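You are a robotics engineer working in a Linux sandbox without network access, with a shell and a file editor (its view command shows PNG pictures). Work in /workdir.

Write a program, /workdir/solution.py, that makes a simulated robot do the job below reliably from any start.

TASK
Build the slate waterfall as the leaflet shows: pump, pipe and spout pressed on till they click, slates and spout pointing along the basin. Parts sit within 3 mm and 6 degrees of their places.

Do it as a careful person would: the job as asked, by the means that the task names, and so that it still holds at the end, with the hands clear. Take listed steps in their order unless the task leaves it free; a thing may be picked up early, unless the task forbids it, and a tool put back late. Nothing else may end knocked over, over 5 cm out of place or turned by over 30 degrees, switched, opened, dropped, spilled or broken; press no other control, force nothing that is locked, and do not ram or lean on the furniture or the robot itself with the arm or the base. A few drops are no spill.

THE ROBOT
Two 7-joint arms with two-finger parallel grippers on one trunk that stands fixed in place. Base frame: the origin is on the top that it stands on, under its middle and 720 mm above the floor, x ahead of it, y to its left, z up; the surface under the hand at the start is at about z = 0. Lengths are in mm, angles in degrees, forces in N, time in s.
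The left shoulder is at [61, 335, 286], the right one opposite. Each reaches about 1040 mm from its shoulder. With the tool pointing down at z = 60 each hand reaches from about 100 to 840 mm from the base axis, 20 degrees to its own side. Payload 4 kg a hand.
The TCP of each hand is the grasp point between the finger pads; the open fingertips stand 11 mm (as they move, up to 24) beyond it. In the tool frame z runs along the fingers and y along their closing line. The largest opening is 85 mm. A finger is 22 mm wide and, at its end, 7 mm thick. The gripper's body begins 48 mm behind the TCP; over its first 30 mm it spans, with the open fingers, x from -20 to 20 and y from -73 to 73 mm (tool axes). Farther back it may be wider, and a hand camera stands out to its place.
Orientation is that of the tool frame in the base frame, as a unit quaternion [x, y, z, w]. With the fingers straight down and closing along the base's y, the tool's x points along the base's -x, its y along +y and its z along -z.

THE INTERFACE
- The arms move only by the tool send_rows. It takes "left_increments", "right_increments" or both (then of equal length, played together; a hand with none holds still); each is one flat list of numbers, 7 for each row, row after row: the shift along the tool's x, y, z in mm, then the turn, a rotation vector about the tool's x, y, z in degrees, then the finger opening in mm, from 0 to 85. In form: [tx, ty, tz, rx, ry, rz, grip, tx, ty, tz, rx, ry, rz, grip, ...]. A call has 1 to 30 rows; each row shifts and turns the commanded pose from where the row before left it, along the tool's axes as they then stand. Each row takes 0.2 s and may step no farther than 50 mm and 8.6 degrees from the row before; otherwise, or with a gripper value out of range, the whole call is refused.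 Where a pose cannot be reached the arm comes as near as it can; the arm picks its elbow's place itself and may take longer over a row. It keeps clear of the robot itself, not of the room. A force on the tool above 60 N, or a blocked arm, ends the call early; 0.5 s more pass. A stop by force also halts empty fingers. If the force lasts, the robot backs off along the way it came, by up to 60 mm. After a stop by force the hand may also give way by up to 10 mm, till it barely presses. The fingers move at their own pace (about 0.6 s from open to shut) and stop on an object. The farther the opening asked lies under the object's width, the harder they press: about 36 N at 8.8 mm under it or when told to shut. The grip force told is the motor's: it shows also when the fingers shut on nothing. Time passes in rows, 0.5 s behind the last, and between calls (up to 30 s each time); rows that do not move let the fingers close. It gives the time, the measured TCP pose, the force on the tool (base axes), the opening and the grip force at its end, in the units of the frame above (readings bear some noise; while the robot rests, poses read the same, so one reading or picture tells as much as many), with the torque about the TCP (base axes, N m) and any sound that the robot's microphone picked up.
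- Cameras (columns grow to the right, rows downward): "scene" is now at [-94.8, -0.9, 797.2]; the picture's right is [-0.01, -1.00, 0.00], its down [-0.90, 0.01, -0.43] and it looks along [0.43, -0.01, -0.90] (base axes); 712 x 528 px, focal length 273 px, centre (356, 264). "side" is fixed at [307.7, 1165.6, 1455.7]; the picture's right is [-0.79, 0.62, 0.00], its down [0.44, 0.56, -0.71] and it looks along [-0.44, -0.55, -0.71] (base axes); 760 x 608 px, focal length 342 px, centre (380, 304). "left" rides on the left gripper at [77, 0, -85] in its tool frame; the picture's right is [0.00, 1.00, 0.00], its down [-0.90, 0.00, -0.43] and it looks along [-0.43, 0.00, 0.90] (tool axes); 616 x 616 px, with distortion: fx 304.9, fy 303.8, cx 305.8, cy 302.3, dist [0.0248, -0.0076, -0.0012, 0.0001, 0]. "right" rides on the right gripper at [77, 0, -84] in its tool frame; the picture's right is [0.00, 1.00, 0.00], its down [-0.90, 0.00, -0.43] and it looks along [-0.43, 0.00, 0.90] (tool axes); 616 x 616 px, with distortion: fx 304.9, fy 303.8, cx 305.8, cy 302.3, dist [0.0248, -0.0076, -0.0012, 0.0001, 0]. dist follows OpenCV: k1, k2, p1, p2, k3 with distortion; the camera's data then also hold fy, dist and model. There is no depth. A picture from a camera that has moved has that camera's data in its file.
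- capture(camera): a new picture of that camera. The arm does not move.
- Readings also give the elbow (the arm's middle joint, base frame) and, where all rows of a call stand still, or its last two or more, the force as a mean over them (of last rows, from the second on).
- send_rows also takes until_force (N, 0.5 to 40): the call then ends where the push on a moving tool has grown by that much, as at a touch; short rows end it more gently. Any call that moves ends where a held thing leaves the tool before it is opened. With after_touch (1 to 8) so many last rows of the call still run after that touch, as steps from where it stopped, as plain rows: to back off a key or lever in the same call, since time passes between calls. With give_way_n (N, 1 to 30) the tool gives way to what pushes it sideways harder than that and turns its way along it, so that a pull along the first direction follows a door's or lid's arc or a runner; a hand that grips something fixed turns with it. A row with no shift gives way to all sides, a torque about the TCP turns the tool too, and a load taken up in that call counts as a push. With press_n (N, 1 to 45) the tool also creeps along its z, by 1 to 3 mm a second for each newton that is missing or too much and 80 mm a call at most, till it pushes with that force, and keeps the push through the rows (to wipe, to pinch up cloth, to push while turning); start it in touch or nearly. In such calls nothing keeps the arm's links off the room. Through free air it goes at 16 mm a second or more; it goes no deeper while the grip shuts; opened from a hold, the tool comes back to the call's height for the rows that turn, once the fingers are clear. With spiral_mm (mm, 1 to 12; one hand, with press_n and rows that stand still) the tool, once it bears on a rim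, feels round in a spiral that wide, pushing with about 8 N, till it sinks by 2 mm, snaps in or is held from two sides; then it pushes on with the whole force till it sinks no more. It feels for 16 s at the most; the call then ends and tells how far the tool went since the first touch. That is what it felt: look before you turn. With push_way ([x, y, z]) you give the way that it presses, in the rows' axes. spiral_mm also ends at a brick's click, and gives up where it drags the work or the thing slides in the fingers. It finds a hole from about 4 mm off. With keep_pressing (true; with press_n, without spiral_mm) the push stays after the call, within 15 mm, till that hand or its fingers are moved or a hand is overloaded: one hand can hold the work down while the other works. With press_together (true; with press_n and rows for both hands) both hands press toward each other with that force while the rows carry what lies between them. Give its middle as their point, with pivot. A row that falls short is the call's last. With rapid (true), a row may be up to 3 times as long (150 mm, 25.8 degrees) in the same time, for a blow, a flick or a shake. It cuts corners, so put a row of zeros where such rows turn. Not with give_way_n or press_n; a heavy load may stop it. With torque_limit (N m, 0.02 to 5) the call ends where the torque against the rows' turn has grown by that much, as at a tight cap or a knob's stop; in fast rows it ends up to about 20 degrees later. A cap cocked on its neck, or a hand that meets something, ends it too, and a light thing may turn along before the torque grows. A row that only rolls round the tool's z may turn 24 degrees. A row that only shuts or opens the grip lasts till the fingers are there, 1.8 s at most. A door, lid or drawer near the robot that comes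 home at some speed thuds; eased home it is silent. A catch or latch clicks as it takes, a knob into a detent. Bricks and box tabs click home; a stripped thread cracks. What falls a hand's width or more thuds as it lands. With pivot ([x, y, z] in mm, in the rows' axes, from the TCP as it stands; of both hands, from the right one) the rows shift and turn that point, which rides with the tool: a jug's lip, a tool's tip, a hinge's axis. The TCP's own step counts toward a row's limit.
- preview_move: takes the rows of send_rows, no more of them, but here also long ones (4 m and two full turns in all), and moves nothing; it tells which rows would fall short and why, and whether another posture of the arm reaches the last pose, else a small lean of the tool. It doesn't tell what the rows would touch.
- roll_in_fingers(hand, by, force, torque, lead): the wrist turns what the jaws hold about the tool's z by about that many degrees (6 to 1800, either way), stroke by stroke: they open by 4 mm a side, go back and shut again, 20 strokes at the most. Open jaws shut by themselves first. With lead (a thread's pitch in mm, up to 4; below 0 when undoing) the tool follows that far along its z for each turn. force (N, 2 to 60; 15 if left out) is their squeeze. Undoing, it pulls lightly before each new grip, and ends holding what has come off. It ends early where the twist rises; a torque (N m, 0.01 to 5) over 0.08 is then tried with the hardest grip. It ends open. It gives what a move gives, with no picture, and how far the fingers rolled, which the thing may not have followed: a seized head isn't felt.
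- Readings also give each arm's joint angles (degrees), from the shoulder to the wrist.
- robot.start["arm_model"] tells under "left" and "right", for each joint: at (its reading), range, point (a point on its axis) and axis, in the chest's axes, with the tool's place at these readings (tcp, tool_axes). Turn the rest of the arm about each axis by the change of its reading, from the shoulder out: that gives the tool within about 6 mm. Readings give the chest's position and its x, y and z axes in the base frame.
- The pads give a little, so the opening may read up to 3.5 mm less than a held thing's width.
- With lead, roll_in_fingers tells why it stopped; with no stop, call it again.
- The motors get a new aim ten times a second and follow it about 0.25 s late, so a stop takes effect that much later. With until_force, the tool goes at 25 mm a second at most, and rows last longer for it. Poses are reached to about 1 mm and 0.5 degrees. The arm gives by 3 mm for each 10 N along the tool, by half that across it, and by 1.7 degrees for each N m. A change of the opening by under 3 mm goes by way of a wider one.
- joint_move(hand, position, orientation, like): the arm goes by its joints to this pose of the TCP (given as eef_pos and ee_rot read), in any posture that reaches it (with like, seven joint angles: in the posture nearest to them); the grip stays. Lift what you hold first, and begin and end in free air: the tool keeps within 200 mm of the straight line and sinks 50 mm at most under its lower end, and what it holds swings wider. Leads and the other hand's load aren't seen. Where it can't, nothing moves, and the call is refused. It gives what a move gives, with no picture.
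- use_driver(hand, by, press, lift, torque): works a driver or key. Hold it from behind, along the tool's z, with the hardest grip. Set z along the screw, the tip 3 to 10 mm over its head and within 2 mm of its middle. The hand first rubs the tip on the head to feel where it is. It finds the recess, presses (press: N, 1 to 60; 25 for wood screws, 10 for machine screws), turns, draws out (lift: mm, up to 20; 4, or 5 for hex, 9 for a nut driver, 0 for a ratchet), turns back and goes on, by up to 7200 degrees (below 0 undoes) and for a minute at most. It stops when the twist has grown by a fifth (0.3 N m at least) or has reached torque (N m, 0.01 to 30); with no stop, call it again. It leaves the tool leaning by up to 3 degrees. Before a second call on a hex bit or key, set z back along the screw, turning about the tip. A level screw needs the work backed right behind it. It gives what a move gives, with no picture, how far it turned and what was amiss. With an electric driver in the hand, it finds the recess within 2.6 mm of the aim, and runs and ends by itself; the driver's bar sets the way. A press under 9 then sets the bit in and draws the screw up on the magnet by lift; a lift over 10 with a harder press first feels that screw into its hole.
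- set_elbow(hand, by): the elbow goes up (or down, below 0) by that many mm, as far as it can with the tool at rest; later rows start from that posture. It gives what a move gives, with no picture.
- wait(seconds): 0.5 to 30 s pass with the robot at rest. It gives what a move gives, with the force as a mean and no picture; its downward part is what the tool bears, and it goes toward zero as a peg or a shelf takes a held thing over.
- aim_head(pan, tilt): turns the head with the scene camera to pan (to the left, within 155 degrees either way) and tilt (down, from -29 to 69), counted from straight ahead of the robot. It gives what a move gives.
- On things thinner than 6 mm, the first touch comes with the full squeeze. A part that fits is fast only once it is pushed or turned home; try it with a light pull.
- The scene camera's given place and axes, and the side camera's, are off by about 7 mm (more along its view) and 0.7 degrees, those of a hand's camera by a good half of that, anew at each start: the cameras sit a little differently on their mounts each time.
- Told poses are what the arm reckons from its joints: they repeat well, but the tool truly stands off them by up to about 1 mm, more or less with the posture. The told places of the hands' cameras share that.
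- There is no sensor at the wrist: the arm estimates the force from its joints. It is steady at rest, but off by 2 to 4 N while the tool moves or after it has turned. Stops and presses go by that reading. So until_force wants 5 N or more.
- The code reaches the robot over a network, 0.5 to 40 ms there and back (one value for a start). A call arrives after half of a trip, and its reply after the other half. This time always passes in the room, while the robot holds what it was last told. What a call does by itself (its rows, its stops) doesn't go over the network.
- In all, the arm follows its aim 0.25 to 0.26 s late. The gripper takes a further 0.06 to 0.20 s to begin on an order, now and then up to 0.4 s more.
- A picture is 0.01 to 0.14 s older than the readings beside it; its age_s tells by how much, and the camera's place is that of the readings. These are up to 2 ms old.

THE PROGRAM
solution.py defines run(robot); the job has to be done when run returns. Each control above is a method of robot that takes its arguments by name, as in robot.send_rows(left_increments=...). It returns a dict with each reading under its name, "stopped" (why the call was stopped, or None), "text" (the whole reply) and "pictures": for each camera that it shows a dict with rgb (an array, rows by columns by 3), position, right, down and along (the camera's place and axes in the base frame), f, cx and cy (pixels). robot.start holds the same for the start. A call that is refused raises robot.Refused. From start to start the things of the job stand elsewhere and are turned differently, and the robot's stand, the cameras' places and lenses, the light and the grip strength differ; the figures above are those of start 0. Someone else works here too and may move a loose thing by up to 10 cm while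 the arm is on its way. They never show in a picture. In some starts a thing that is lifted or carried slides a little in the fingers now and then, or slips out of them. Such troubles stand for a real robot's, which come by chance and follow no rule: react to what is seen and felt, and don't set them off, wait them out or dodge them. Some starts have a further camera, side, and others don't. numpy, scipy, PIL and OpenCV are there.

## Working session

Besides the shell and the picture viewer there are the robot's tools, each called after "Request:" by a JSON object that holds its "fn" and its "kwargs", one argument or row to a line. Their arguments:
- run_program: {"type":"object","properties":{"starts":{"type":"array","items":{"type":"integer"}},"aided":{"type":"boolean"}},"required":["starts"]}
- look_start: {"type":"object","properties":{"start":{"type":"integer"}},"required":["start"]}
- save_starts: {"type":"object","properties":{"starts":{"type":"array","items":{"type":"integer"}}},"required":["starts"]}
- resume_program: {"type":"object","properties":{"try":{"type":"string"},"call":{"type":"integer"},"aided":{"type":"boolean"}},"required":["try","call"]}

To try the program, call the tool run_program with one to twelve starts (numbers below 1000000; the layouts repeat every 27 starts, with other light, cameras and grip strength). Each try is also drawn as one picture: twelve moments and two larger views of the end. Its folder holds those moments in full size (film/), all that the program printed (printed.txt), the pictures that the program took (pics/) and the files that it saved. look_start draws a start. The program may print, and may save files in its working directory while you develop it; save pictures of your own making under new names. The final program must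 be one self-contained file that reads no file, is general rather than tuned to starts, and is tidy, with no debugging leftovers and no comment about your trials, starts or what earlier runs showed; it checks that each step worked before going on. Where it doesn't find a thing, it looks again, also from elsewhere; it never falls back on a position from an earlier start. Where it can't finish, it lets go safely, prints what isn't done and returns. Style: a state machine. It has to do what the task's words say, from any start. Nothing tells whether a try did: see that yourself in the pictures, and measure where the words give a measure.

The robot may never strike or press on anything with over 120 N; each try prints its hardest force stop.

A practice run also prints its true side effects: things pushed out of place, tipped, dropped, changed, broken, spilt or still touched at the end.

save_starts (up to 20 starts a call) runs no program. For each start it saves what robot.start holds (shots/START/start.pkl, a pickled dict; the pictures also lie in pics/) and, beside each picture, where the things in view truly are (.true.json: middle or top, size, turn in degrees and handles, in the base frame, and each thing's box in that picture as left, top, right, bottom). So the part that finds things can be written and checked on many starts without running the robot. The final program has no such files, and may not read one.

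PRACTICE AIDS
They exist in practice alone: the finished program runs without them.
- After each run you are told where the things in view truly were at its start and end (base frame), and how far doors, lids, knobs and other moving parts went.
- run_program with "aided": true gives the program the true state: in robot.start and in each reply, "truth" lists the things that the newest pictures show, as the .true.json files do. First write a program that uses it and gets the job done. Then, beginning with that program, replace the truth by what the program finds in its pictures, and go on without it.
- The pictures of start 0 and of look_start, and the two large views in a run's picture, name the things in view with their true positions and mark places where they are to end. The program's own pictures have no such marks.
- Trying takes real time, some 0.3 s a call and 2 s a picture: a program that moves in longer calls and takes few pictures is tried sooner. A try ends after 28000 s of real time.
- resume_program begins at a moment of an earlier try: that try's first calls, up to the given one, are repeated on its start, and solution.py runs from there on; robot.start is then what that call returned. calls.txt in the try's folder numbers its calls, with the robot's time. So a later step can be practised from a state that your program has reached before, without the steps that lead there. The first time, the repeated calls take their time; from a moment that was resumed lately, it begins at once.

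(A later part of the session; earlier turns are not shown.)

Request:
{"fn": "run_program", "kwargs": {
  "starts": [1026,1027,1031,1032,1035,1038,1042,1044,1046,1047,1048,1051]
}}

```text
start 1026: the program ran to its end; ended at 821 s after 444 calls; force stops 0; side effects: none; picture: runs/029_start1026/film.png
truly, at the start (base frame, mm): filter block middle [170.0, 216.0, 17.0], turned 37.0 degrees; basin grate middle [402.0, 345.0, 22.0], turned -90.0 degrees; long slate middle [165.0, -147.0, 10.0], turned 76.0 degrees; medium slate middle [347.0, -188.0, 21.0], turned -90.0 degrees; short slate middle [452.0, -408.0, 19.0], turned -100.0 degrees; potted button fern middle [382.0, -280.0, 56.0], turned 154.0 degrees; potted button fern middle [277.0, -441.0, 41.0], turned -25.0 degrees; water pump middle [214.0, 379.0, 30.0], turned -105.0 degrees; riser pipe middle [272.0, 415.0, 75.0], turned -90.0 degrees; brass spout middle [440.0, -184.0, 24.0], turned -21.0 degrees; waterfall basin middle [347.0, 110.0, 38.0], turned -90.0 degrees; wooden shirt tray middle [565.0, -25.0, 609.0], turned -90.0 degrees; folded yellow t-shirt middle [566.0, -25.0, 616.0], turned -91.0 degrees; slate waterfall leaflet middle [602.0, -115.0, 133.0], turned -90.0 degrees; slate waterfall board middle [347.0, 25.0, 16.0], turned -90.0 degrees; folded yellow t-shirt middle [568.0, -28.0, 637.0], turned -89.0 degrees
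truly, at the end (base frame, mm): filter block middle [365.0, 122.0, 35.0], turned 90.0 degrees; basin grate middle [348.0, 109.0, 70.0], turned -90.0 degrees; long slate middle [365.0, 121.0, 91.0], turned -90.0 degrees; medium slate middle [365.0, 138.0, 112.0], turned -90.0 degrees; short slate middle [365.0, 154.0, 134.0], turned -90.0 degrees; potted button fern middle [307.0, 169.0, 83.0], turned -96.0 degrees; potted button fern middle [308.0, 48.0, 83.0], turned 111.0 degrees; water pump middle [365.0, 165.0, 38.0], turned -90.0 degrees; riser pipe middle [365.0, 165.0, 111.0], turned 141.0 degrees; brass spout middle [365.0, 151.0, 177.0], turned -90.0 degrees; plant guide card middle [-75.0, -781.0, 109.0], turned -158.0 degrees; clip jar lid middle [-125.0, -865.0, 159.0], turned to 220.0 degrees (shut 0.0, open 220.0); long tweezers middle [-28.0, -879.0, 165.0], turned -159.0 degrees; crumpled paper towel middle [-57.0, -876.0, 129.0], turned -168.0 degrees; clip jar middle [-39.0, -868.0, 123.0], turned 88.0 degrees; paper napkin middle [-95.0, -808.0, 40.0], its own corners [[-15.0, -719.0, 40.0], [-184.0, -728.0, 40.0], [-175.0, -897.0, 40.0], [-6.0, -888.0, 40.0]], 100% lying open
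truly, parts that move: dial turns from 0 (shut) to 355 (open) degrees: 0 at the start, 0 to 0 on the way, 0 at the end; clip jar lid turns from 0 (shut) to 220 (open) degrees: 220 at the start, 220 to 220 on the way, 220 at the end; clip jar clip turns from 0 (shut) to 150 (open) degrees: 150 at the start, 150 to 150 on the way, 150 at the end; saucers drawer slides from 0 (shut) to 270 (open) mm: 0 at the start, 0 to 0 on the way, 0 at the end; kitchen scale tare button slides from 0 (shut) to 2 (open) mm: -0 at the start, -0 to -0 on the way, -0 at the end
The waterfall is built.

start 1027: the program ran to its end; ended at 899 s after 467 calls; force stops 0; side effects: none; picture: runs/029_start1027/film.png
truly, at the start (base frame, mm): filter block middle [248.0, 327.0, 27.0], turned -56.0 degrees; basin grate middle [402.0, 345.0, 22.0], turned -90.0 degrees; long slate middle [263.0, -205.0, 20.0], turned -90.0 degrees; medium slate middle [188.0, -369.0, 18.0], turned 165.0 degrees; short slate middle [437.0, -388.0, 21.0], turned 83.0 degrees; potted button fern middle [170.0, -127.0, 46.0], turned 176.0 degrees; potted button fern middle [165.0, -225.0, 46.0], turned 51.0 degrees; water pump middle [177.0, 314.0, 20.0], turned -164.0 degrees; riser pipe middle [272.0, 415.0, 75.0], turned -90.0 degrees; brass spout middle [343.0, -260.0, 24.0], turned 164.0 degrees; waterfall basin middle [347.0, 110.0, 38.0], turned -90.0 degrees; wooden shirt tray middle [565.0, -25.0, 609.0], turned -90.0 degrees; folded yellow t-shirt middle [566.0, -25.0, 616.0], turned -91.0 degrees; folded yellow t-shirt middle [568.0, -28.0, 637.0], turned -89.0 degrees; slate waterfall leaflet middle [602.0, -115.0, 133.0], turned -90.0 degrees; slate waterfall board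 middle [347.0, 25.0, 16.0], turned -90.0 degrees
truly, at the end (base frame, mm): filter block middle [365.0, 121.0, 35.0], turned -90.0 degrees; basin grate middle [347.0, 110.0, 70.0], turned -90.0 degrees; long slate middle [365.0, 121.0, 91.0], turned -90.0 degrees; medium slate middle [366.0, 138.0, 112.0], turned -90.0 degrees; short slate middle [365.0, 154.0, 134.0], turned -90.0 degrees; potted button fern middle [307.0, 48.0, 83.0], turned 143.0 degrees; potted button fern middle [307.0, 169.0, 83.0], turned -89.0 degrees; riser pipe middle [365.0, 165.0, 111.0], turned 146.0 degrees; brass spout middle [365.0, 151.0, 177.0], turned -90.0 degrees; plant guide card middle [-76.0, -781.0, 109.0], turned -158.0 degrees; crumpled paper towel middle [-58.0, -876.0, 129.0], turned -168.0 degrees; clip jar middle [-40.0, -868.0, 123.0], turned 88.0 degrees; paper napkin middle [-95.0, -808.0, 40.0], its own corners [[-15.0, -719.0, 40.0], [-185.0, -727.0, 40.0], [-176.0, -897.0, 40.0], [-6.0, -888.0, 40.0]], 100% lying open; kitchen scale middle [270.0, 670.0, 169.0], turned -90.0 degrees; plastic beaker middle [-221.0, -844.0, 81.0], turned 180.0 degrees; saucers drawer middle [205.0, 759.0, 15.0], slid to 0.0 (shut 0.0, open 270.0)
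truly, parts that move: dial turns from 0 (shut) to 355 (open) degrees: 0 at the start, 0 to 0 on the way, 0 at the end; clip jar lid turns from 0 (shut) to 220 (open) degrees: 220 at the start, 220 to 220 on the way, 220 at the end; kitchen scale tare button slides from 0 (shut) to 2 (open) mm: -0 at the start, -0 to -0 on the way, -0 at the end; saucers drawer slides from 0 (shut) to 270 (open) mm: 0 at the start, 0 to 0 on the way, 0 at the end; clip jar clip turns from 0 (shut) to 150 (open) degrees: 150 at the start, 150 to 150 on the way, 150 at the end
PICK: the medium slate slipped out of the fingers
The waterfall is built.

start 1031: the program ran to its end; ended at 935 s after 490 calls; force stops 0; side effects: none; picture: runs/029_start1031/film.png
truly, at the start (base frame, mm): filter block middle [460.0, 175.0, 27.0], turned 156.0 degrees; basin grate middle [402.0, 345.0, 22.0], turned -90.0 degrees; long slate middle [263.0, -205.0, 20.0], turned -90.0 degrees; medium slate middle [165.0, -134.0, 11.0], turned -76.0 degrees; short slate middle [412.0, -158.0, 21.0], turned -81.0 degrees; potted button fern middle [262.0, -417.0, 46.0], turned 114.0 degrees; potted button fern middle [434.0, -374.0, 56.0], turned -85.0 degrees; water pump middle [163.0, 276.0, 20.0], turned -70.0 degrees; riser pipe middle [272.0, 415.0, 75.0], turned -90.0 degrees; brass spout middle [462.0, -314.0, 24.0], turned 20.0 degrees; waterfall basin middle [347.0, 110.0, 38.0], turned -90.0 degrees; wooden shirt tray middle [565.0, -25.0, 609.0], turned -90.0 degrees; folded yellow t-shirt middle [566.0, -25.0, 616.0], turned -91.0 degrees; folded yellow t-shirt middle [568.0, -28.0, 637.0], turned -89.0 degrees; slate waterfall board middle [347.0, 25.0, 16.0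], turned -90.0 degrees; slate waterfall leaflet middle [602.0, -115.0, 133.0], turned -90.0 degrees
truly, at the end (base frame, mm): basin grate middle [347.0, 109.0, 70.0], turned -90.0 degrees; long slate middle [365.0, 122.0, 91.0], turned -90.0 degrees; medium slate middle [366.0, 138.0, 112.0], turned -90.0 degrees; short slate middle [365.0, 155.0, 134.0], turned -90.0 degrees; potted button fern middle [307.0, 169.0, 83.0], turned -22.0 degrees; potted button fern middle [307.0, 48.0, 83.0], turned -76.0 degrees; riser pipe middle [365.0, 165.0, 111.0], turned 140.0 degrees; brass spout middle [365.0, 151.0, 177.0], turned -92.0 degrees; plant guide card middle [-75.0, -781.0, 109.0], turned -158.0 degrees; long tweezers middle [-28.0, -879.0, 165.0], turned -159.0 degrees; planting stick middle [-17.0, -879.0, 159.0], turned -158.0 degrees; clip jar middle [-39.0, -868.0, 123.0], turned 88.0 degrees; paper napkin middle [-95.0, -808.0, 40.0], its own corners [[-15.0, -719.0, 40.0], [-184.0, -728.0, 40.0], [-175.0, -897.0, 40.0], [-6.0, -888.0, 40.0]], 100% lying open; kitchen scale middle [270.0, 670.0, 169.0], turned -90.0 degrees; saucers drawer middle [205.0, 759.0, 15.0], slid to 0.0 (shut 0.0, open 270.0); plastic beaker middle [222.0, -834.0, 81.0], turned -180.0 degrees
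truly, parts that move: dial turns from 0 (shut) to 355 (open) degrees: 0 at the start, 0 to 0 on the way, 0 at the end; clip jar lid turns from 0 (shut) to 220 (open) degrees: 220 at the start, 220 to 220 on the way, 220 at the end; kitchen scale tare button slides from 0 (shut) to 2 (open) mm: -0 at the start, -0 to -0 on the way, -0 at the end; saucers drawer slides from 0 (shut) to 270 (open) mm: 0 at the start, 0 to 0 on the way, 0 at the end
PICK: the short slate slipped out of the fingers
The waterfall is built.

start 1032: the program ran to its end; ended at 889 s after 465 calls; force stops 0; side effects: none; picture: runs/029_start1032/film.png
truly, at the start (base frame, mm): filter block middle [166.0, 232.0, 17.0], turned -173.0 degrees; basin grate middle [402.0, 345.0, 22.0], turned -90.0 degrees; long slate middle [263.0, -205.0, 20.0], turned -90.0 degrees; medium slate middle [415.0, -216.0, 21.0], turned 59.0 degrees; short slate middle [167.0, 15.0, 11.0], turned 60.0 degrees; potted button fern middle [184.0, -76.0, 46.0], turned 65.0 degrees; potted button fern middle [190.0, -318.0, 46.0], turned -158.0 degrees; water pump middle [178.0, 290.0, 20.0], turned 76.0 degrees; riser pipe middle [272.0, 415.0, 75.0], turned -90.0 degrees; brass spout middle [427.0, -373.0, 24.0], turned 55.0 degrees; wooden shirt tray middle [565.0, -25.0, 609.0], turned -90.0 degrees; waterfall basin middle [347.0, 110.0, 38.0], turned -90.0 degrees; folded yellow t-shirt middle [566.0, -25.0, 616.0], turned -91.0 degrees; slate waterfall board middle [347.0, 25.0, 16.0], turned -90.0 degrees; folded yellow t-shirt middle [568.0, -28.0, 637.0], turned -89.0 degrees; slate waterfall leaflet middle [601.0, -160.0, 133.0], turned -90.0 degrees
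truly, at the end (base frame, mm): filter block middle [366.0, 122.0, 35.0], turned -90.0 degrees; basin grate middle [348.0, 109.0, 70.0], turned -90.0 degrees; long slate middle [365.0, 121.0, 91.0], turned -90.0 degrees; medium slate middle [366.0, 138.0, 112.0], turned -90.0 degrees; short slate middle [366.0, 153.0, 134.0], turned -90.0 degrees; potted button fern middle [308.0, 168.0, 83.0], turned 159.0 degrees; potted button fern middle [308.0, 48.0, 83.0], turned -169.0 degrees; water pump middle [365.0, 165.0, 38.0], turned -91.0 degrees; riser pipe middle [365.0, 165.0, 111.0], turned 142.0 degrees; brass spout middle [365.0, 151.0, 177.0], turned -90.0 degrees; plant guide card middle [-75.0, -781.0, 109.0], turned -158.0 degrees; clip jar lid middle [-125.0, -865.0, 159.0], turned to 220.0 degrees (shut 0.0, open 220.0); long tweezers middle [-28.0, -879.0, 165.0], turned -159.0 degrees; crumpled paper towel middle [-57.0, -876.0, 129.0], turned -168.0 degrees; clip jar middle [-39.0, -868.0, 123.0], turned 88.0 degrees; paper napkin middle [-95.0, -808.0, 40.0], its own corners [[-15.0, -719.0, 40.0], [-184.0, -728.0, 40.0], [-175.0, -897.0, 40.0], [-6.0, -888.0, 40.0]], 100% lying open
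truly, parts that move: dial turns from 0 (shut) to 355 (open) degrees: 0 at the start, 0 to 0 on the way, 0 at the end; clip jar lid turns from 0 (shut) to 220 (open) degrees: 220 at the start, 220 to 220 on the way, 220 at the end; saucers drawer slides from 0 (shut) to 270 (open) mm: 0 at the start, 0 to 0 on the way, 0 at the end; kitchen scale tare button slides from 0 (shut) to 2 (open) mm: -0 at the start, -0 to -0 on the way, -0 at the end; clip jar clip turns from 0 (shut) to 150 (open) degrees: 150 at the start, 150 to 150 on the way, 150 at the end
PICK: the spout slipped out of the fingers
The waterfall is built.

start 1035: the program ran to its end; ended at 982 s after 522 calls; force stops 0; side effects: none; picture: runs/029_start1035/film.png
truly, at the start (base frame, mm): filter block middle [459.0, 217.0, 27.0], turned 122.0 degrees; basin grate middle [402.0, 345.0, 22.0], turned -90.0 degrees; long slate middle [347.0, -290.0, 20.0], turned -174.0 degrees; medium slate middle [347.0, -188.0, 21.0], turned -90.0 degrees; short slate middle [203.0, -328.0, 20.0], turned -122.0 degrees; potted button fern middle [167.0, -121.0, 46.0], turned -42.0 degrees; potted button fern middle [366.0, -415.0, 46.0], turned 53.0 degrees; water pump middle [223.0, 444.0, 30.0], turned -108.0 degrees; riser pipe middle [272.0, 415.0, 75.0], turned -90.0 degrees; brass spout middle [284.0, -401.0, 14.0], turned 129.0 degrees; wooden shirt tray middle [565.0, -25.0, 609.0], turned -90.0 degrees; folded yellow t-shirt middle [566.0, -25.0, 616.0], turned -91.0 degrees; waterfall basin middle [347.0, 110.0, 38.0], turned -90.0 degrees; folded yellow t-shirt middle [568.0, -28.0, 637.0], turned -89.0 degrees; slate waterfall leaflet middle [602.0, -115.0, 133.0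], turned -90.0 degrees; slate waterfall board middle [347.0, 25.0, 16.0], turned -90.0 degrees
truly, at the end (base frame, mm): filter block middle [365.0, 122.0, 35.0], turned 90.0 degrees; basin grate middle [348.0, 109.0, 70.0], turned -90.0 degrees; long slate middle [365.0, 121.0, 91.0], turned -90.0 degrees; medium slate middle [365.0, 138.0, 112.0], turned -90.0 degrees; short slate middle [365.0, 155.0, 134.0], turned -90.0 degrees; potted button fern middle [308.0, 48.0, 83.0], turned -68.0 degrees; potted button fern middle [308.0, 168.0, 83.0], turned -74.0 degrees; brass spout middle [365.0, 151.0, 177.0], turned -90.0 degrees; plant guide card middle [-76.0, -781.0, 109.0], turned -158.0 degrees; long tweezers middle [-28.0, -879.0, 165.0], turned -159.0 degrees; planting stick middle [-17.0, -879.0, 159.0], turned -158.0 degrees; clip jar middle [-40.0, -868.0, 123.0], turned 88.0 degrees; paper napkin middle [-95.0, -808.0, 40.0], its own corners [[-15.0, -719.0, 40.0], [-185.0, -727.0, 40.0], [-176.0, -897.0, 40.0], [-6.0, -888.0, 40.0]], 100% lying open; kitchen scale middle [270.0, 670.0, 169.0], turned -90.0 degrees; plastic beaker middle [-221.0, -844.0, 81.0], turned 180.0 degrees; saucers drawer middle [205.0, 759.0, 15.0], slid to 0.0 (shut 0.0, open 270.0)
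truly, parts that move: kitchen scale tare button slides from 0 (shut) to 2 (open) mm: -0 at the start, -0 to -0 on the way, -0 at the end; dial turns from 0 (shut) to 355 (open) degrees: 0 at the start, 0 to 0 on the way, 0 at the end; clip jar lid turns from 0 (shut) to 220 (open) degrees: 220 at the start, 220 to 220 on the way, 220 at the end; saucers drawer slides from 0 (shut) to 270 (open) mm: 0 at the start, 0 to 0 on the way, 0 at the end
CARRY: the pipe slipped out of the fingers
PICK: the medium slate slipped out of the fingers
The waterfall is built.

start 1038: the program ran to its end; ended at 724 s after 401 calls; force stops 0; side effects: none; picture: runs/029_start1038/film.png
truly, at the start (base frame, mm): filter block middle [767.0, -184.0, -23.0], turned -106.0 degrees; basin grate middle [945.0, -402.0, -18.0], turned -180.0 degrees; long slate middle [323.0, -170.0, -25.0], turned 158.0 degrees; medium slate middle [658.0, -174.0, -29.0], turned -15.0 degrees; short slate middle [413.0, -385.0, -19.0], turned -14.0 degrees; potted button fern middle [184.0, -337.0, 6.0], turned 18.0 degrees; potted button fern middle [295.0, -445.0, 16.0], turned 167.0 degrees; water pump middle [688.0, -469.0, -10.0], turned -88.0 degrees; riser pipe middle [1015.0, -272.0, 35.0], turned -180.0 degrees; brass spout middle [311.0, -313.0, -16.0], turned -65.0 degrees; slate waterfall leaflet middle [485.0, -602.0, 93.0], turned 180.0 degrees; slate waterfall board middle [625.0, -347.0, -24.0], turned -180.0 degrees
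truly, at the end (base frame, mm): filter block middle [723.0, -365.0, -5.0], turned 180.0 degrees; basin grate middle [709.0, -347.0, 30.0], turned 180.0 degrees; long slate middle [721.0, -366.0, 51.0], turned 180.0 degrees; medium slate middle [736.0, -365.0, 72.0], turned -180.0 degrees; short slate middle [754.0, -366.0, 94.0], turned -180.0 degrees; potted button fern middle [768.0, -308.0, 43.0], turned 117.0 degrees; potted button fern middle [649.0, -308.0, 43.0], turned -168.0 degrees; water pump middle [765.0, -365.0, -2.0], turned 0.0 degrees; riser pipe middle [765.0, -365.0, 71.0], turned 161.0 degrees; brass spout middle [751.0, -365.0, 137.0], turned 179.0 degrees; slate waterfall leaflet middle [485.0, -602.0, 93.0], turned 180.0 degrees; slate waterfall board middle [625.0, -347.0, -24.0], turned -180.0 degrees
truly, parts that move: dial turns from 0 (shut) to 355 (open) degrees: 0 at the start, 0 to 0 on the way, 0 at the end; kitchen scale tare button slides from 0 (shut) to 2 (open) mm: -0 at the start, -0 to -0 on the way, -0 at the end; saucers drawer slides from 0 (shut) to 270 (open) mm: 0 at the start, 0 to 0 on the way, 0 at the end; clip jar lid turns from 0 (shut) to 220 (open) degrees: 220 at the start, 220 to 220 on the way, 220 at the end
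PLAN: the second fern can't be taken where it lies
The waterfall is built.

start 1042: the program ran to its end; ended at 911 s after 492 calls; force stops 0; side effects: none; picture: runs/029_start1042/film.png
truly, at the start (base frame, mm): filter block middle [225.0, 445.0, 27.0], turned 92.0 degrees; basin grate middle [402.0, 345.0, 22.0], turned -90.0 degrees; long slate middle [263.0, -205.0, 20.0], turned -90.0 degrees; medium slate middle [347.0, -188.0, 21.0], turned -90.0 degrees; short slate middle [466.0, 162.0, 21.0], turned 101.0 degrees; potted button fern middle [445.0, -349.0, 56.0], turned -48.0 degrees; potted button fern middle [466.0, -92.0, 56.0], turned -151.0 degrees; water pump middle [212.0, 317.0, 30.0], turned 89.0 degrees; riser pipe middle [272.0, 415.0, 75.0], turned -90.0 degrees; brass spout middle [323.0, -406.0, 14.0], turned 135.0 degrees; slate waterfall leaflet middle [602.0, -115.0, 133.0], turned -90.0 degrees; waterfall basin middle [347.0, 110.0, 38.0], turned -90.0 degrees; slate waterfall board middle [347.0, 25.0, 16.0], turned -90.0 degrees; yellow t-shirt middle [610.0, 279.0, 32.0], its own corners (two of the hem, then the upper outer ends) [[531.0, 275.0, 1.0], [603.0, 283.0, 1.0], [659.0, 181.0, 1.0], [555.0, 356.0, 1.0]], the middle of its top edge [694.0, 257.0, 5.0], 20% lying open; kitchen scale middle [270.0, 670.0, 169.0], turned -90.0 degrees
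truly, at the end (base frame, mm): basin grate middle [348.0, 109.0, 70.0], turned -90.0 degrees; long slate middle [365.0, 122.0, 91.0], turned -90.0 degrees; medium slate middle [365.0, 137.0, 112.0], turned -90.0 degrees; short slate middle [366.0, 155.0, 134.0], turned -90.0 degrees; potted button fern middle [308.0, 48.0, 83.0], turned -13.0 degrees; potted button fern middle [308.0, 169.0, 83.0], turned -109.0 degrees; water pump middle [365.0, 165.0, 38.0], turned 90.0 degrees; riser pipe middle [365.0, 165.0, 111.0], turned -151.0 degrees; brass spout middle [364.0, 151.0, 177.0], turned -93.0 degrees; plant guide card middle [-75.0, -781.0, 109.0], turned -158.0 degrees; clip jar lid middle [-125.0, -865.0, 159.0], turned to 220.0 degrees (shut 0.0, open 220.0); planting stick middle [-17.0, -879.0, 159.0], turned -158.0 degrees; crumpled paper towel middle [-57.0, -876.0, 129.0], turned -168.0 degrees; clip jar middle [-39.0, -868.0, 123.0], turned 88.0 degrees; paper napkin middle [-95.0, -808.0, 40.0], its own corners [[-15.0, -719.0, 40.0], [-184.0, -728.0, 40.0], [-175.0, -897.0, 40.0], [-6.0, -888.0, 40.0]], 100% lying open; kitchen scale middle [270.0, 670.0, 169.0], turned -90.0 degrees
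truly, parts that move: clip jar lid turns from 0 (shut) to 220 (open) degrees: 220 at the start, 220 to 220 on the way, 220 at the end; dial turns from 0 (shut) to 355 (open) degrees: 0 at the start, 0 to 0 on the way, 0 at the end; saucers drawer slides from 0 (shut) to 270 (open) mm: 0 at the start, 0 to 0 on the way, 0 at the end; kitchen scale tare button slides from 0 (shut) to 2 (open) mm: -0 at the start, -0 to -0 on the way, -0 at the end
The waterfall is built.

start 1044: the program ran to its end; ended at 899 s after 484 calls; force stops 0; side effects: none; picture: runs/029_start1044/film.png
truly, at the start (base frame, mm): filter block middle [177.0, 306.0, 18.0], turned -71.0 degrees; basin grate middle [402.0, 345.0, 22.0], turned -90.0 degrees; long slate middle [263.0, -205.0, 20.0], turned -90.0 degrees; medium slate middle [347.0, -188.0, 21.0], turned -90.0 degrees; short slate middle [431.0, -172.0, 21.0], turned -90.0 degrees; potted button fern middle [287.0, -350.0, 56.0], turned -90.0 degrees; potted button fern middle [193.0, -338.0, 46.0], turned -146.0 degrees; water pump middle [181.0, 429.0, 25.0], turned 24.0 degrees; riser pipe middle [272.0, 415.0, 75.0], turned -90.0 degrees; brass spout middle [451.0, -68.0, 24.0], turned -103.0 degrees; waterfall basin middle [347.0, 110.0, 38.0], turned -90.0 degrees; slate waterfall board middle [347.0, 25.0, 16.0], turned -90.0 degrees; wooden shirt tray middle [565.0, -25.0, 609.0], turned -90.0 degrees; folded yellow t-shirt middle [566.0, -25.0, 616.0], turned -91.0 degrees; slate waterfall leaflet middle [602.0, -115.0, 133.0], turned -90.0 degrees; folded yellow t-shirt middle [568.0, -28.0, 637.0], turned -89.0 degrees
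truly, at the end (base frame, mm): filter block middle [365.0, 121.0, 35.0], turned -90.0 degrees; basin grate middle [347.0, 109.0, 70.0], turned -90.0 degrees; long slate middle [364.0, 121.0, 91.0], turned -90.0 degrees; medium slate middle [365.0, 137.0, 112.0], turned -90.0 degrees; short slate middle [365.0, 153.0, 134.0], turned -90.0 degrees; potted button fern middle [306.0, 48.0, 83.0], turned -52.0 degrees; potted button fern middle [307.0, 169.0, 83.0], turned 48.0 degrees; riser pipe middle [365.0, 165.0, 111.0], turned 140.0 degrees; brass spout middle [365.0, 151.0, 177.0], turned -90.0 degrees; plant guide card middle [-76.0, -781.0, 109.0], turned -158.0 degrees; clip jar lid middle [-126.0, -865.0, 159.0], turned to 220.0 degrees (shut 0.0, open 220.0); long tweezers middle [-28.0, -879.0, 165.0], turned -159.0 degrees; planting stick middle [-17.0, -879.0, 159.0], turned -158.0 degrees; crumpled paper towel middle [-58.0, -876.0, 129.0], turned -168.0 degrees; clip jar middle [-40.0, -868.0, 123.0], turned 88.0 degrees; paper napkin middle [-95.0, -808.0, 40.0], its own corners [[-15.0, -719.0, 40.0], [-185.0, -727.0, 40.0], [-176.0, -897.0, 40.0], [-6.0, -888.0, 40.0]], 100% lying open
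truly, parts that move: dial turns from 0 (shut) to 355 (open) degrees: 0 at the start, 0 to 0 on the way, 0 at the end; clip jar lid turns from 0 (shut) to 220 (open) degrees: 220 at the start, 220 to 220 on the way, 220 at the end; kitchen scale tare button slides from 0 (shut) to 2 (open) mm: -0 at the start, -0 to -0 on the way, -0 at the end; saucers drawer slides from 0 (shut) to 270 (open) mm: 0 at the start, 0 to 0 on the way, 0 at the end
The waterfall is built.

start 1046: the program ran to its end; ended at 992 s after 507 calls; force stops 0; side effects: none; picture: runs/029_start1046/film.png
truly, at the start (base frame, mm): filter block middle [293.0, 363.0, 27.0], turned 115.0 degrees; basin grate middle [402.0, 345.0, 22.0], turned -90.0 degrees; long slate middle [263.0, -205.0, 20.0], turned -90.0 degrees; medium slate middle [446.0, -64.0, 21.0], turned 117.0 degrees; short slate middle [464.0, 167.0, 21.0], turned 88.0 degrees; potted button fern middle [458.0, -345.0, 56.0], turned 116.0 degrees; potted button fern middle [387.0, -440.0, 42.0], turned -126.0 degrees; water pump middle [183.0, 358.0, 25.0], turned -170.0 degrees; riser pipe middle [272.0, 415.0, 75.0], turned -90.0 degrees; brass spout middle [443.0, -291.0, 24.0], turned 168.0 degrees; slate waterfall board middle [347.0, 25.0, 16.0], turned -90.0 degrees; waterfall basin middle [347.0, 110.0, 38.0], turned -90.0 degrees; slate waterfall leaflet middle [602.0, -115.0, 133.0], turned -90.0 degrees; wooden shirt tray middle [565.0, -25.0, 609.0], turned -90.0 degrees; folded yellow t-shirt middle [566.0, -25.0, 616.0], turned -91.0 degrees; yellow t-shirt middle [610.0, 279.0, 32.0], its own corners (two of the hem, then the upper outer ends) [[531.0, 275.0, 1.0], [603.0,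 283.0, 1.0], [659.0, 181.0, 1.0], [555.0, 356.0, 1.0]], the middle of its top edge [694.0, 257.0, 5.0], 20% lying open
truly, at the end (base frame, mm): filter block middle [365.0, 121.0, 35.0], turned 90.0 degrees; basin grate middle [347.0, 109.0, 70.0], turned -90.0 degrees; long slate middle [366.0, 121.0, 91.0], turned -90.0 degrees; medium slate middle [366.0, 138.0, 112.0], turned -90.0 degrees; short slate middle [365.0, 154.0, 134.0], turned -90.0 degrees; potted button fern middle [307.0, 168.0, 83.0], turned -21.0 degrees; potted button fern middle [307.0, 48.0, 83.0], turned 18.0 degrees; water pump middle [365.0, 165.0, 38.0], turned -90.0 degrees; brass spout middle [365.0, 151.0, 177.0], turned -91.0 degrees; plant guide card middle [-76.0, -781.0, 109.0], turned -158.0 degrees; planting stick middle [-17.0, -879.0, 159.0], turned -158.0 degrees; crumpled paper towel middle [-58.0, -876.0, 129.0], turned -168.0 degrees; clip jar middle [-40.0, -868.0, 123.0], turned 88.0 degrees; paper napkin middle [-95.0, -808.0, 40.0], its own corners [[-15.0, -719.0, 40.0], [-185.0, -727.0, 40.0], [-176.0, -897.0, 40.0], [-6.0, -888.0, 40.0]], 100% lying open; kitchen scale middle [270.0, 670.0, 169.0], turned -90.0 degrees; plastic beaker middle [-221.0, -844.0, 81.0], turned 180.0 degrees
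truly, parts that move: dial turns from 0 (shut) to 355 (open) degrees: 0 at the start, 0 to 0 on the way, 0 at the end; kitchen scale tare button slides from 0 (shut) to 2 (open) mm: -0 at the start, -0 to -0 on the way, -0 at the end; saucers drawer slides from 0 (shut) to 270 (open) mm: 0 at the start, 0 to 0 on the way, 0 at the end; clip jar clip turns from 0 (shut) to 150 (open) degrees: 150 at the start, 150 to 150 on the way, 150 at the end; clip jar lid turns from 0 (shut) to 220 (open) degrees: 220 at the start, 220 to 220 on the way, 220 at the end
The waterfall is built.

start 1047: the program ran to its end; ended at 997 s after 505 calls; force stops 0; side effects: none; picture: runs/029_start1047/film.png
truly, at the start (base frame, mm): filter block middle [183.0, 139.0, 17.0], turned 22.0 degrees; basin grate middle [402.0, 345.0, 22.0], turned -90.0 degrees; long slate middle [218.0, -315.0, 20.0], turned -86.0 degrees; medium slate middle [347.0, -188.0, 21.0], turned -90.0 degrees; short slate middle [431.0, -172.0, 21.0], turned -90.0 degrees; potted button fern middle [438.0, -331.0, 56.0], turned 169.0 degrees; potted button fern middle [329.0, -440.0, 42.0], turned 54.0 degrees; water pump middle [183.0, 417.0, 25.0], turned 105.0 degrees; riser pipe middle [272.0, 415.0, 75.0], turned -90.0 degrees; brass spout middle [415.0, -44.0, 24.0], turned 129.0 degrees; wooden shirt tray middle [565.0, -25.0, 609.0], turned -90.0 degrees; waterfall basin middle [347.0, 110.0, 38.0], turned -90.0 degrees; folded yellow t-shirt middle [566.0, -25.0, 616.0], turned -91.0 degrees; folded yellow t-shirt middle [568.0, -28.0, 637.0], turned -89.0 degrees; slate waterfall board middle [347.0, 25.0, 16.0], turned -90.0 degrees; slate waterfall leaflet middle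 [604.0, -143.0, 133.0], turned -90.0 degrees
truly, at the end (base frame, mm): filter block middle [366.0, 122.0, 35.0], turned 90.0 degrees; basin grate middle [348.0, 109.0, 70.0], turned -90.0 degrees; long slate middle [365.0, 121.0, 91.0], turned -90.0 degrees; medium slate middle [366.0, 138.0, 112.0], turned -90.0 degrees; short slate middle [365.0, 153.0, 134.0], turned -90.0 degrees; potted button fern middle [308.0, 168.0, 83.0], turned 32.0 degrees; potted button fern middle [308.0, 48.0, 83.0], turned -147.0 degrees; water pump middle [365.0, 165.0, 38.0], turned -90.0 degrees; riser pipe middle [365.0, 165.0, 111.0], turned 149.0 degrees; brass spout middle [365.0, 151.0, 177.0], turned -89.0 degrees; plant guide card middle [-76.0, -781.0, 109.0], turned -158.0 degrees; kitchen scale tare button middle [184.0, 615.0, 179.0], slid to -0.0 (shut 0.0, open 2.0); clip jar lid middle [-126.0, -865.0, 159.0], turned to 220.0 degrees (shut 0.0, open 220.0); crumpled paper towel middle [-58.0, -876.0, 129.0], turned -168.0 degrees; clip jar middle [-40.0, -868.0, 123.0], turned 88.0 degrees; paper napkin middle [-95.0, -808.0, 40.0], its own corners [[-15.0, -719.0, 40.0], [-185.0, -727.0, 40.0], [-176.0, -897.0, 40.0], [-6.0, -888.0, 40.0]], 100% lying open
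truly, parts that move: dial turns from 0 (shut) to 355 (open) degrees: 0 at the start, 0 to 0 on the way, 0 at the end; clip jar lid turns from 0 (shut) to 220 (open) degrees: 220 at the start, 220 to 220 on the way, 220 at the end; kitchen scale tare button slides from 0 (shut) to 2 (open) mm: -0 at the start, -0 to -0 on the way, -0 at the end; saucers drawer slides from 0 (shut) to 270 (open) mm: 0 at the start, 0 to 0 on the way, 0 at the end; clip jar clip turns from 0 (shut) to 150 (open) degrees: 150 at the start, 150 to 150 on the way, 150 at the end
The waterfall is built.

start 1048: the program ran to its end; ended at 877 s after 453 calls; force stops 0; side effects: none; picture: runs/029_start1048/film.png
truly, at the start (base frame, mm): filter block middle [729.0, -457.0, -13.0], turned 23.0 degrees; basin grate middle [945.0, -402.0, -18.0], turned -180.0 degrees; long slate middle [396.0, -263.0, -20.0], turned -180.0 degrees; medium slate middle [413.0, -347.0, -19.0], turned -180.0 degrees; short slate middle [550.0, -389.0, -19.0], turned 94.0 degrees; potted button fern middle [248.0, -225.0, 16.0], turned 90.0 degrees; potted button fern middle [258.0, -447.0, 16.0], turned -174.0 degrees; water pump middle [756.0, -164.0, -20.0], turned -165.0 degrees; riser pipe middle [1015.0, -272.0, 35.0], turned -180.0 degrees; brass spout middle [384.0, -163.0, -26.0], turned 67.0 degrees; slate waterfall leaflet middle [485.0, -602.0, 93.0], turned -180.0 degrees; plant guide card middle [-171.0, -383.0, 69.0], turned 82.0 degrees
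truly, at the end (base frame, mm): filter block middle [723.0, -364.0, -5.0], turned 0.0 degrees; basin grate middle [710.0, -347.0, 30.0], turned 180.0 degrees; long slate middle [720.0, -364.0, 51.0], turned -180.0 degrees; medium slate middle [738.0, -364.0, 72.0], turned 180.0 degrees; short slate middle [754.0, -365.0, 94.0], turned 180.0 degrees; potted button fern middle [649.0, -307.0, 43.0], turned 105.0 degrees; potted button fern middle [770.0, -307.0, 43.0], turned -72.0 degrees; water pump middle [765.0, -365.0, -2.0], turned 180.0 degrees; riser pipe middle [765.0, -365.0, 71.0], turned 161.0 degrees; brass spout middle [751.0, -365.0, 137.0], turned -179.0 degrees; slate waterfall leaflet middle [485.0, -602.0, 93.0], turned -180.0 degrees; slate waterfall board middle [625.0, -347.0, -24.0], turned -180.0 degrees
truly, parts that move: dial turns from 0 (shut) to 355 (open) degrees: 0 at the start, 0 to 0 on the way, 0 at the end; kitchen scale tare button slides from 0 (shut) to 2 (open) mm: -0 at the start, -0 to -0 on the way, -0 at the end; saucers drawer slides from 0 (shut) to 270 (open) mm: 0 at the start, 0 to 0 on the way, 0 at the end
CARRY: the spout slipped out of the fingers
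The waterfall is built.

start 1051: the program ran to its end; ended at 413 s after 206 calls; force stops 0; side effects: none; picture: runs/029_start1051/film.png
truly, at the start (base frame, mm): filter block middle [173.0, 105.0, 17.0], turned 172.0 degrees; basin grate middle [402.0, 345.0, 22.0], turned -90.0 degrees; long slate middle [263.0, -205.0, 20.0], turned -90.0 degrees; medium slate middle [347.0, -188.0, 21.0], turned -90.0 degrees; short slate middle [423.0, -137.0, 21.0], turned -75.0 degrees; potted button fern middle [345.0, -281.0, 56.0], turned 31.0 degrees; potted button fern middle [183.0, -141.0, 46.0], turned -2.0 degrees; water pump middle [219.0, 350.0, 30.0], turned -24.0 degrees; riser pipe middle [272.0, 415.0, 75.0], turned -90.0 degrees; brass spout middle [174.0, -14.0, 14.0], turned 153.0 degrees; wooden shirt tray middle [565.0, -25.0, 609.0], turned -90.0 degrees; folded yellow t-shirt middle [568.0, -28.0, 637.0], turned -89.0 degrees; waterfall basin middle [347.0, 110.0, 38.0], turned -90.0 degrees; slate waterfall leaflet middle [602.0, -75.0, 133.0], turned -89.0 degrees; slate waterfall board middle [347.0, 25.0, 16.0], turned -90.0 degrees; yellow t-shirt middle [610.0, 279.0, 32.0], its own corners (two of the hem, then the upper outer ends) [[531.0, 275.0, 1.0], [603.0, 283.0, 1.0], [659.0, 181.0, 1.0], [555.0, 356.0, 1.0]], the middle of its top edge [694.0, 257.0, 5.0], 20% lying open
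truly, at the end (base frame, mm): filter block middle [195.0, 105.0, 18.0], turned 177.0 degrees; basin grate middle [402.0, 345.0, 22.0], turned -90.0 degrees; long slate middle [263.0, -205.0, 20.0], turned -90.0 degrees; medium slate middle [347.0, -188.0, 21.0], turned -90.0 degrees; short slate middle [423.0, -137.0, 21.0], turned -75.0 degrees; potted button fern middle [345.0, -281.0, 56.0], turned 31.0 degrees; potted button fern middle [183.0, -141.0, 46.0], turned -2.0 degrees; water pump middle [365.0, 165.0, 38.0], turned 90.0 degrees; riser pipe middle [272.0, 415.0, 75.0], turned -90.0 degrees; brass spout middle [174.0, -14.0, 14.0], turned 153.0 degrees; plant guide card middle [-76.0, -781.0, 109.0], turned -158.0 degrees; long tweezers middle [-28.0, -879.0, 165.0], turned -159.0 degrees; planting stick middle [-17.0, -879.0, 159.0], turned -158.0 degrees; clip jar middle [-40.0, -868.0, 123.0], turned 88.0 degrees; paper napkin middle [-95.0, -808.0, 40.0], its own corners [[-15.0, -719.0, 40.0], [-185.0, -727.0, 40.0], [-176.0, -897.0, 40.0], [-6.0, -888.0, 40.0]], 100% lying open; kitchen scale middle [270.0, 670.0, 169.0], turned -90.0 degrees
truly, parts that move: dial turns from 0 (shut) to 355 (open) degrees: 0 at the start, 0 to 0 on the way, 0 at the end; kitchen scale tare button slides from 0 (shut) to 2 (open) mm: -0 at the start, -0 to -0 on the way, -0 at the end; saucers drawer slides from 0 (shut) to 270 (open) mm: 0 at the start, 0 to 0 on the way, 0 at the end
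PICK: the filter block slipped out of the fingers
PICK: the filter block is no longer where it was
PICK: the filter block is no longer where it was
PICK: the filter block is no longer where it was
PICK: the filter block is no longer where it was
PICK: the filter block is no longer where it was
PICK: the filter block is no longer where it was
PICK: the filter block is no longer where it was
PICK: the filter block is no longer where it was
PICK: the filter block is no longer where it was
PICK: the filter block is no longer where it was
PICK: the filter block is no longer where it was
Not done: filter block, pipe, grate, long slate, medium slate, short slate, spout, first fern, second fern.
```

```bash
cd /workdir; md5sum solution.py; wc -l src/*.py; ls runs | tail -30; cat runs/029_start1051/printed.txt | head -60; ls runs/029_start1051 runs/029_start1051/pics | head -150
```

```text
7c11879ed9d0849f37c67fabb68b7542  solution.py
    52 src/00_head.py
    86 src/10_geom.py
   119 src/20_shapes.py
   255 src/25_parts.py
   130 src/30_camera.py
   167 src/35_fit.py
   229 src/37_find.py
   161 src/40_kin.py
   296 src/50_arm.py
    88 src/60_plan.py
   273 src/70_cell.py
   147 src/75_planner.py
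   466 src/80_machine.py
  2469 total
025_start713
025_start715
025_start716
025_start717
026_start708
027_start120
028_start705
028_start724
028_start725
028_start726
028_start728
028_start732
028_start733
028_start739
028_start741
028_start743
028_start744
028_start746
029_start1026
029_start1027
029_start1031
029_start1032
029_start1035
029_start1038
029_start1042
029_start1044
029_start1046
029_start1047
029_start1048
029_start1051
PICK: the filter block slipped out of the fingers
PICK: the filter block is no longer where it was
PICK: the filter block is no longer where it was
PICK: the filter block is no longer where it was
PICK: the filter block is no longer where it was
PICK: the filter block is no longer where it was
PICK: the filter block is no longer where it was
PICK: the filter block is no longer where it was
PICK: the filter block is no longer where it was
PICK: the filter block is no longer where it was
PICK: the filter block is no longer where it was
PICK: the filter block is no longer where it was
Not done: filter block, pipe, grate, long slate, medium slate, short slate, spout, first fern, second fern.
runs/029_start1051:
calls.txt
film
film.png
pics
printed.txt
solution.py

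runs/029_start1051/pics:
000_left.json
000_left.png
000_right.json
000_right.png
000_scene.json
000_scene.png
000_side.json
000_side.png
014_scene.json
014_scene.png
020_left.json
020_left.png
023_left.json
023_left.png
029_left.json
029_left.png
033_left.json
033_left.png
037_left.json
037_left.png
040_left.json
040_left.png
042_left.json
042_left.png
050_right.json
050_right.png
054_right.json
054_right.png
057_right.json
057_right.png
062_right.json
062_right.png
065_right.json
065_right.png
069_right.json
069_right.png
072_right.json
072_right.png
076_right.json
076_right.png
079_right.json
079_right.png
082_right.json
082_right.png
084_right.json
084_right.png
091_left.json
091_left.png
094_left.json
094_left.png
105_right.json
105_right.png
110_right.json
110_right.png
114_right.json
114_right.png
116_right.json
116_right.png
118_right.json
118_right.png
121_right.json
121_right.png
128_right.json
128_right.png
130_right.json
130_right.png
139_left.json
139_left.png
142_left.json
142_left.png
145_left.json
145_left.png
150_left.json
150_left.png
156_left.json
156_left.png
158_left.json
158_left.png
161_left.json
161_left.png
164_left.json
164_left.png
166_left.json
166_left.png
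169_left.json
169_left.png
171_left.json
171_left.png
173_left.json
173_left.png
177_left.json
177_left.png
179_left.json
179_left.png
181_left.json
181_left.png
184_left.json
184_left.png
186_left.json
186_left.png
189_left.json
189_left.png
192_left.json
192_left.png
194_left.json
194_left.png
196_left.json
196_left.png
199_left.json
199_left.png
202_left.json
202_left.png
204_left.json
204_left.png
207_left.json
207_left.png
209_left.json
209_left.png
211_left.json
211_left.png
215_left.json
215_left.png
217_left.json
217_left.png
219_left.json
219_left.png
222_left.json
222_left.png
224_left.json
224_left.png
226_left.json
226_left.png
230_left.json
230_left.png
232_left.json
232_left.png
234_left.json
234_left.png
237_left.json
237_left.png
```

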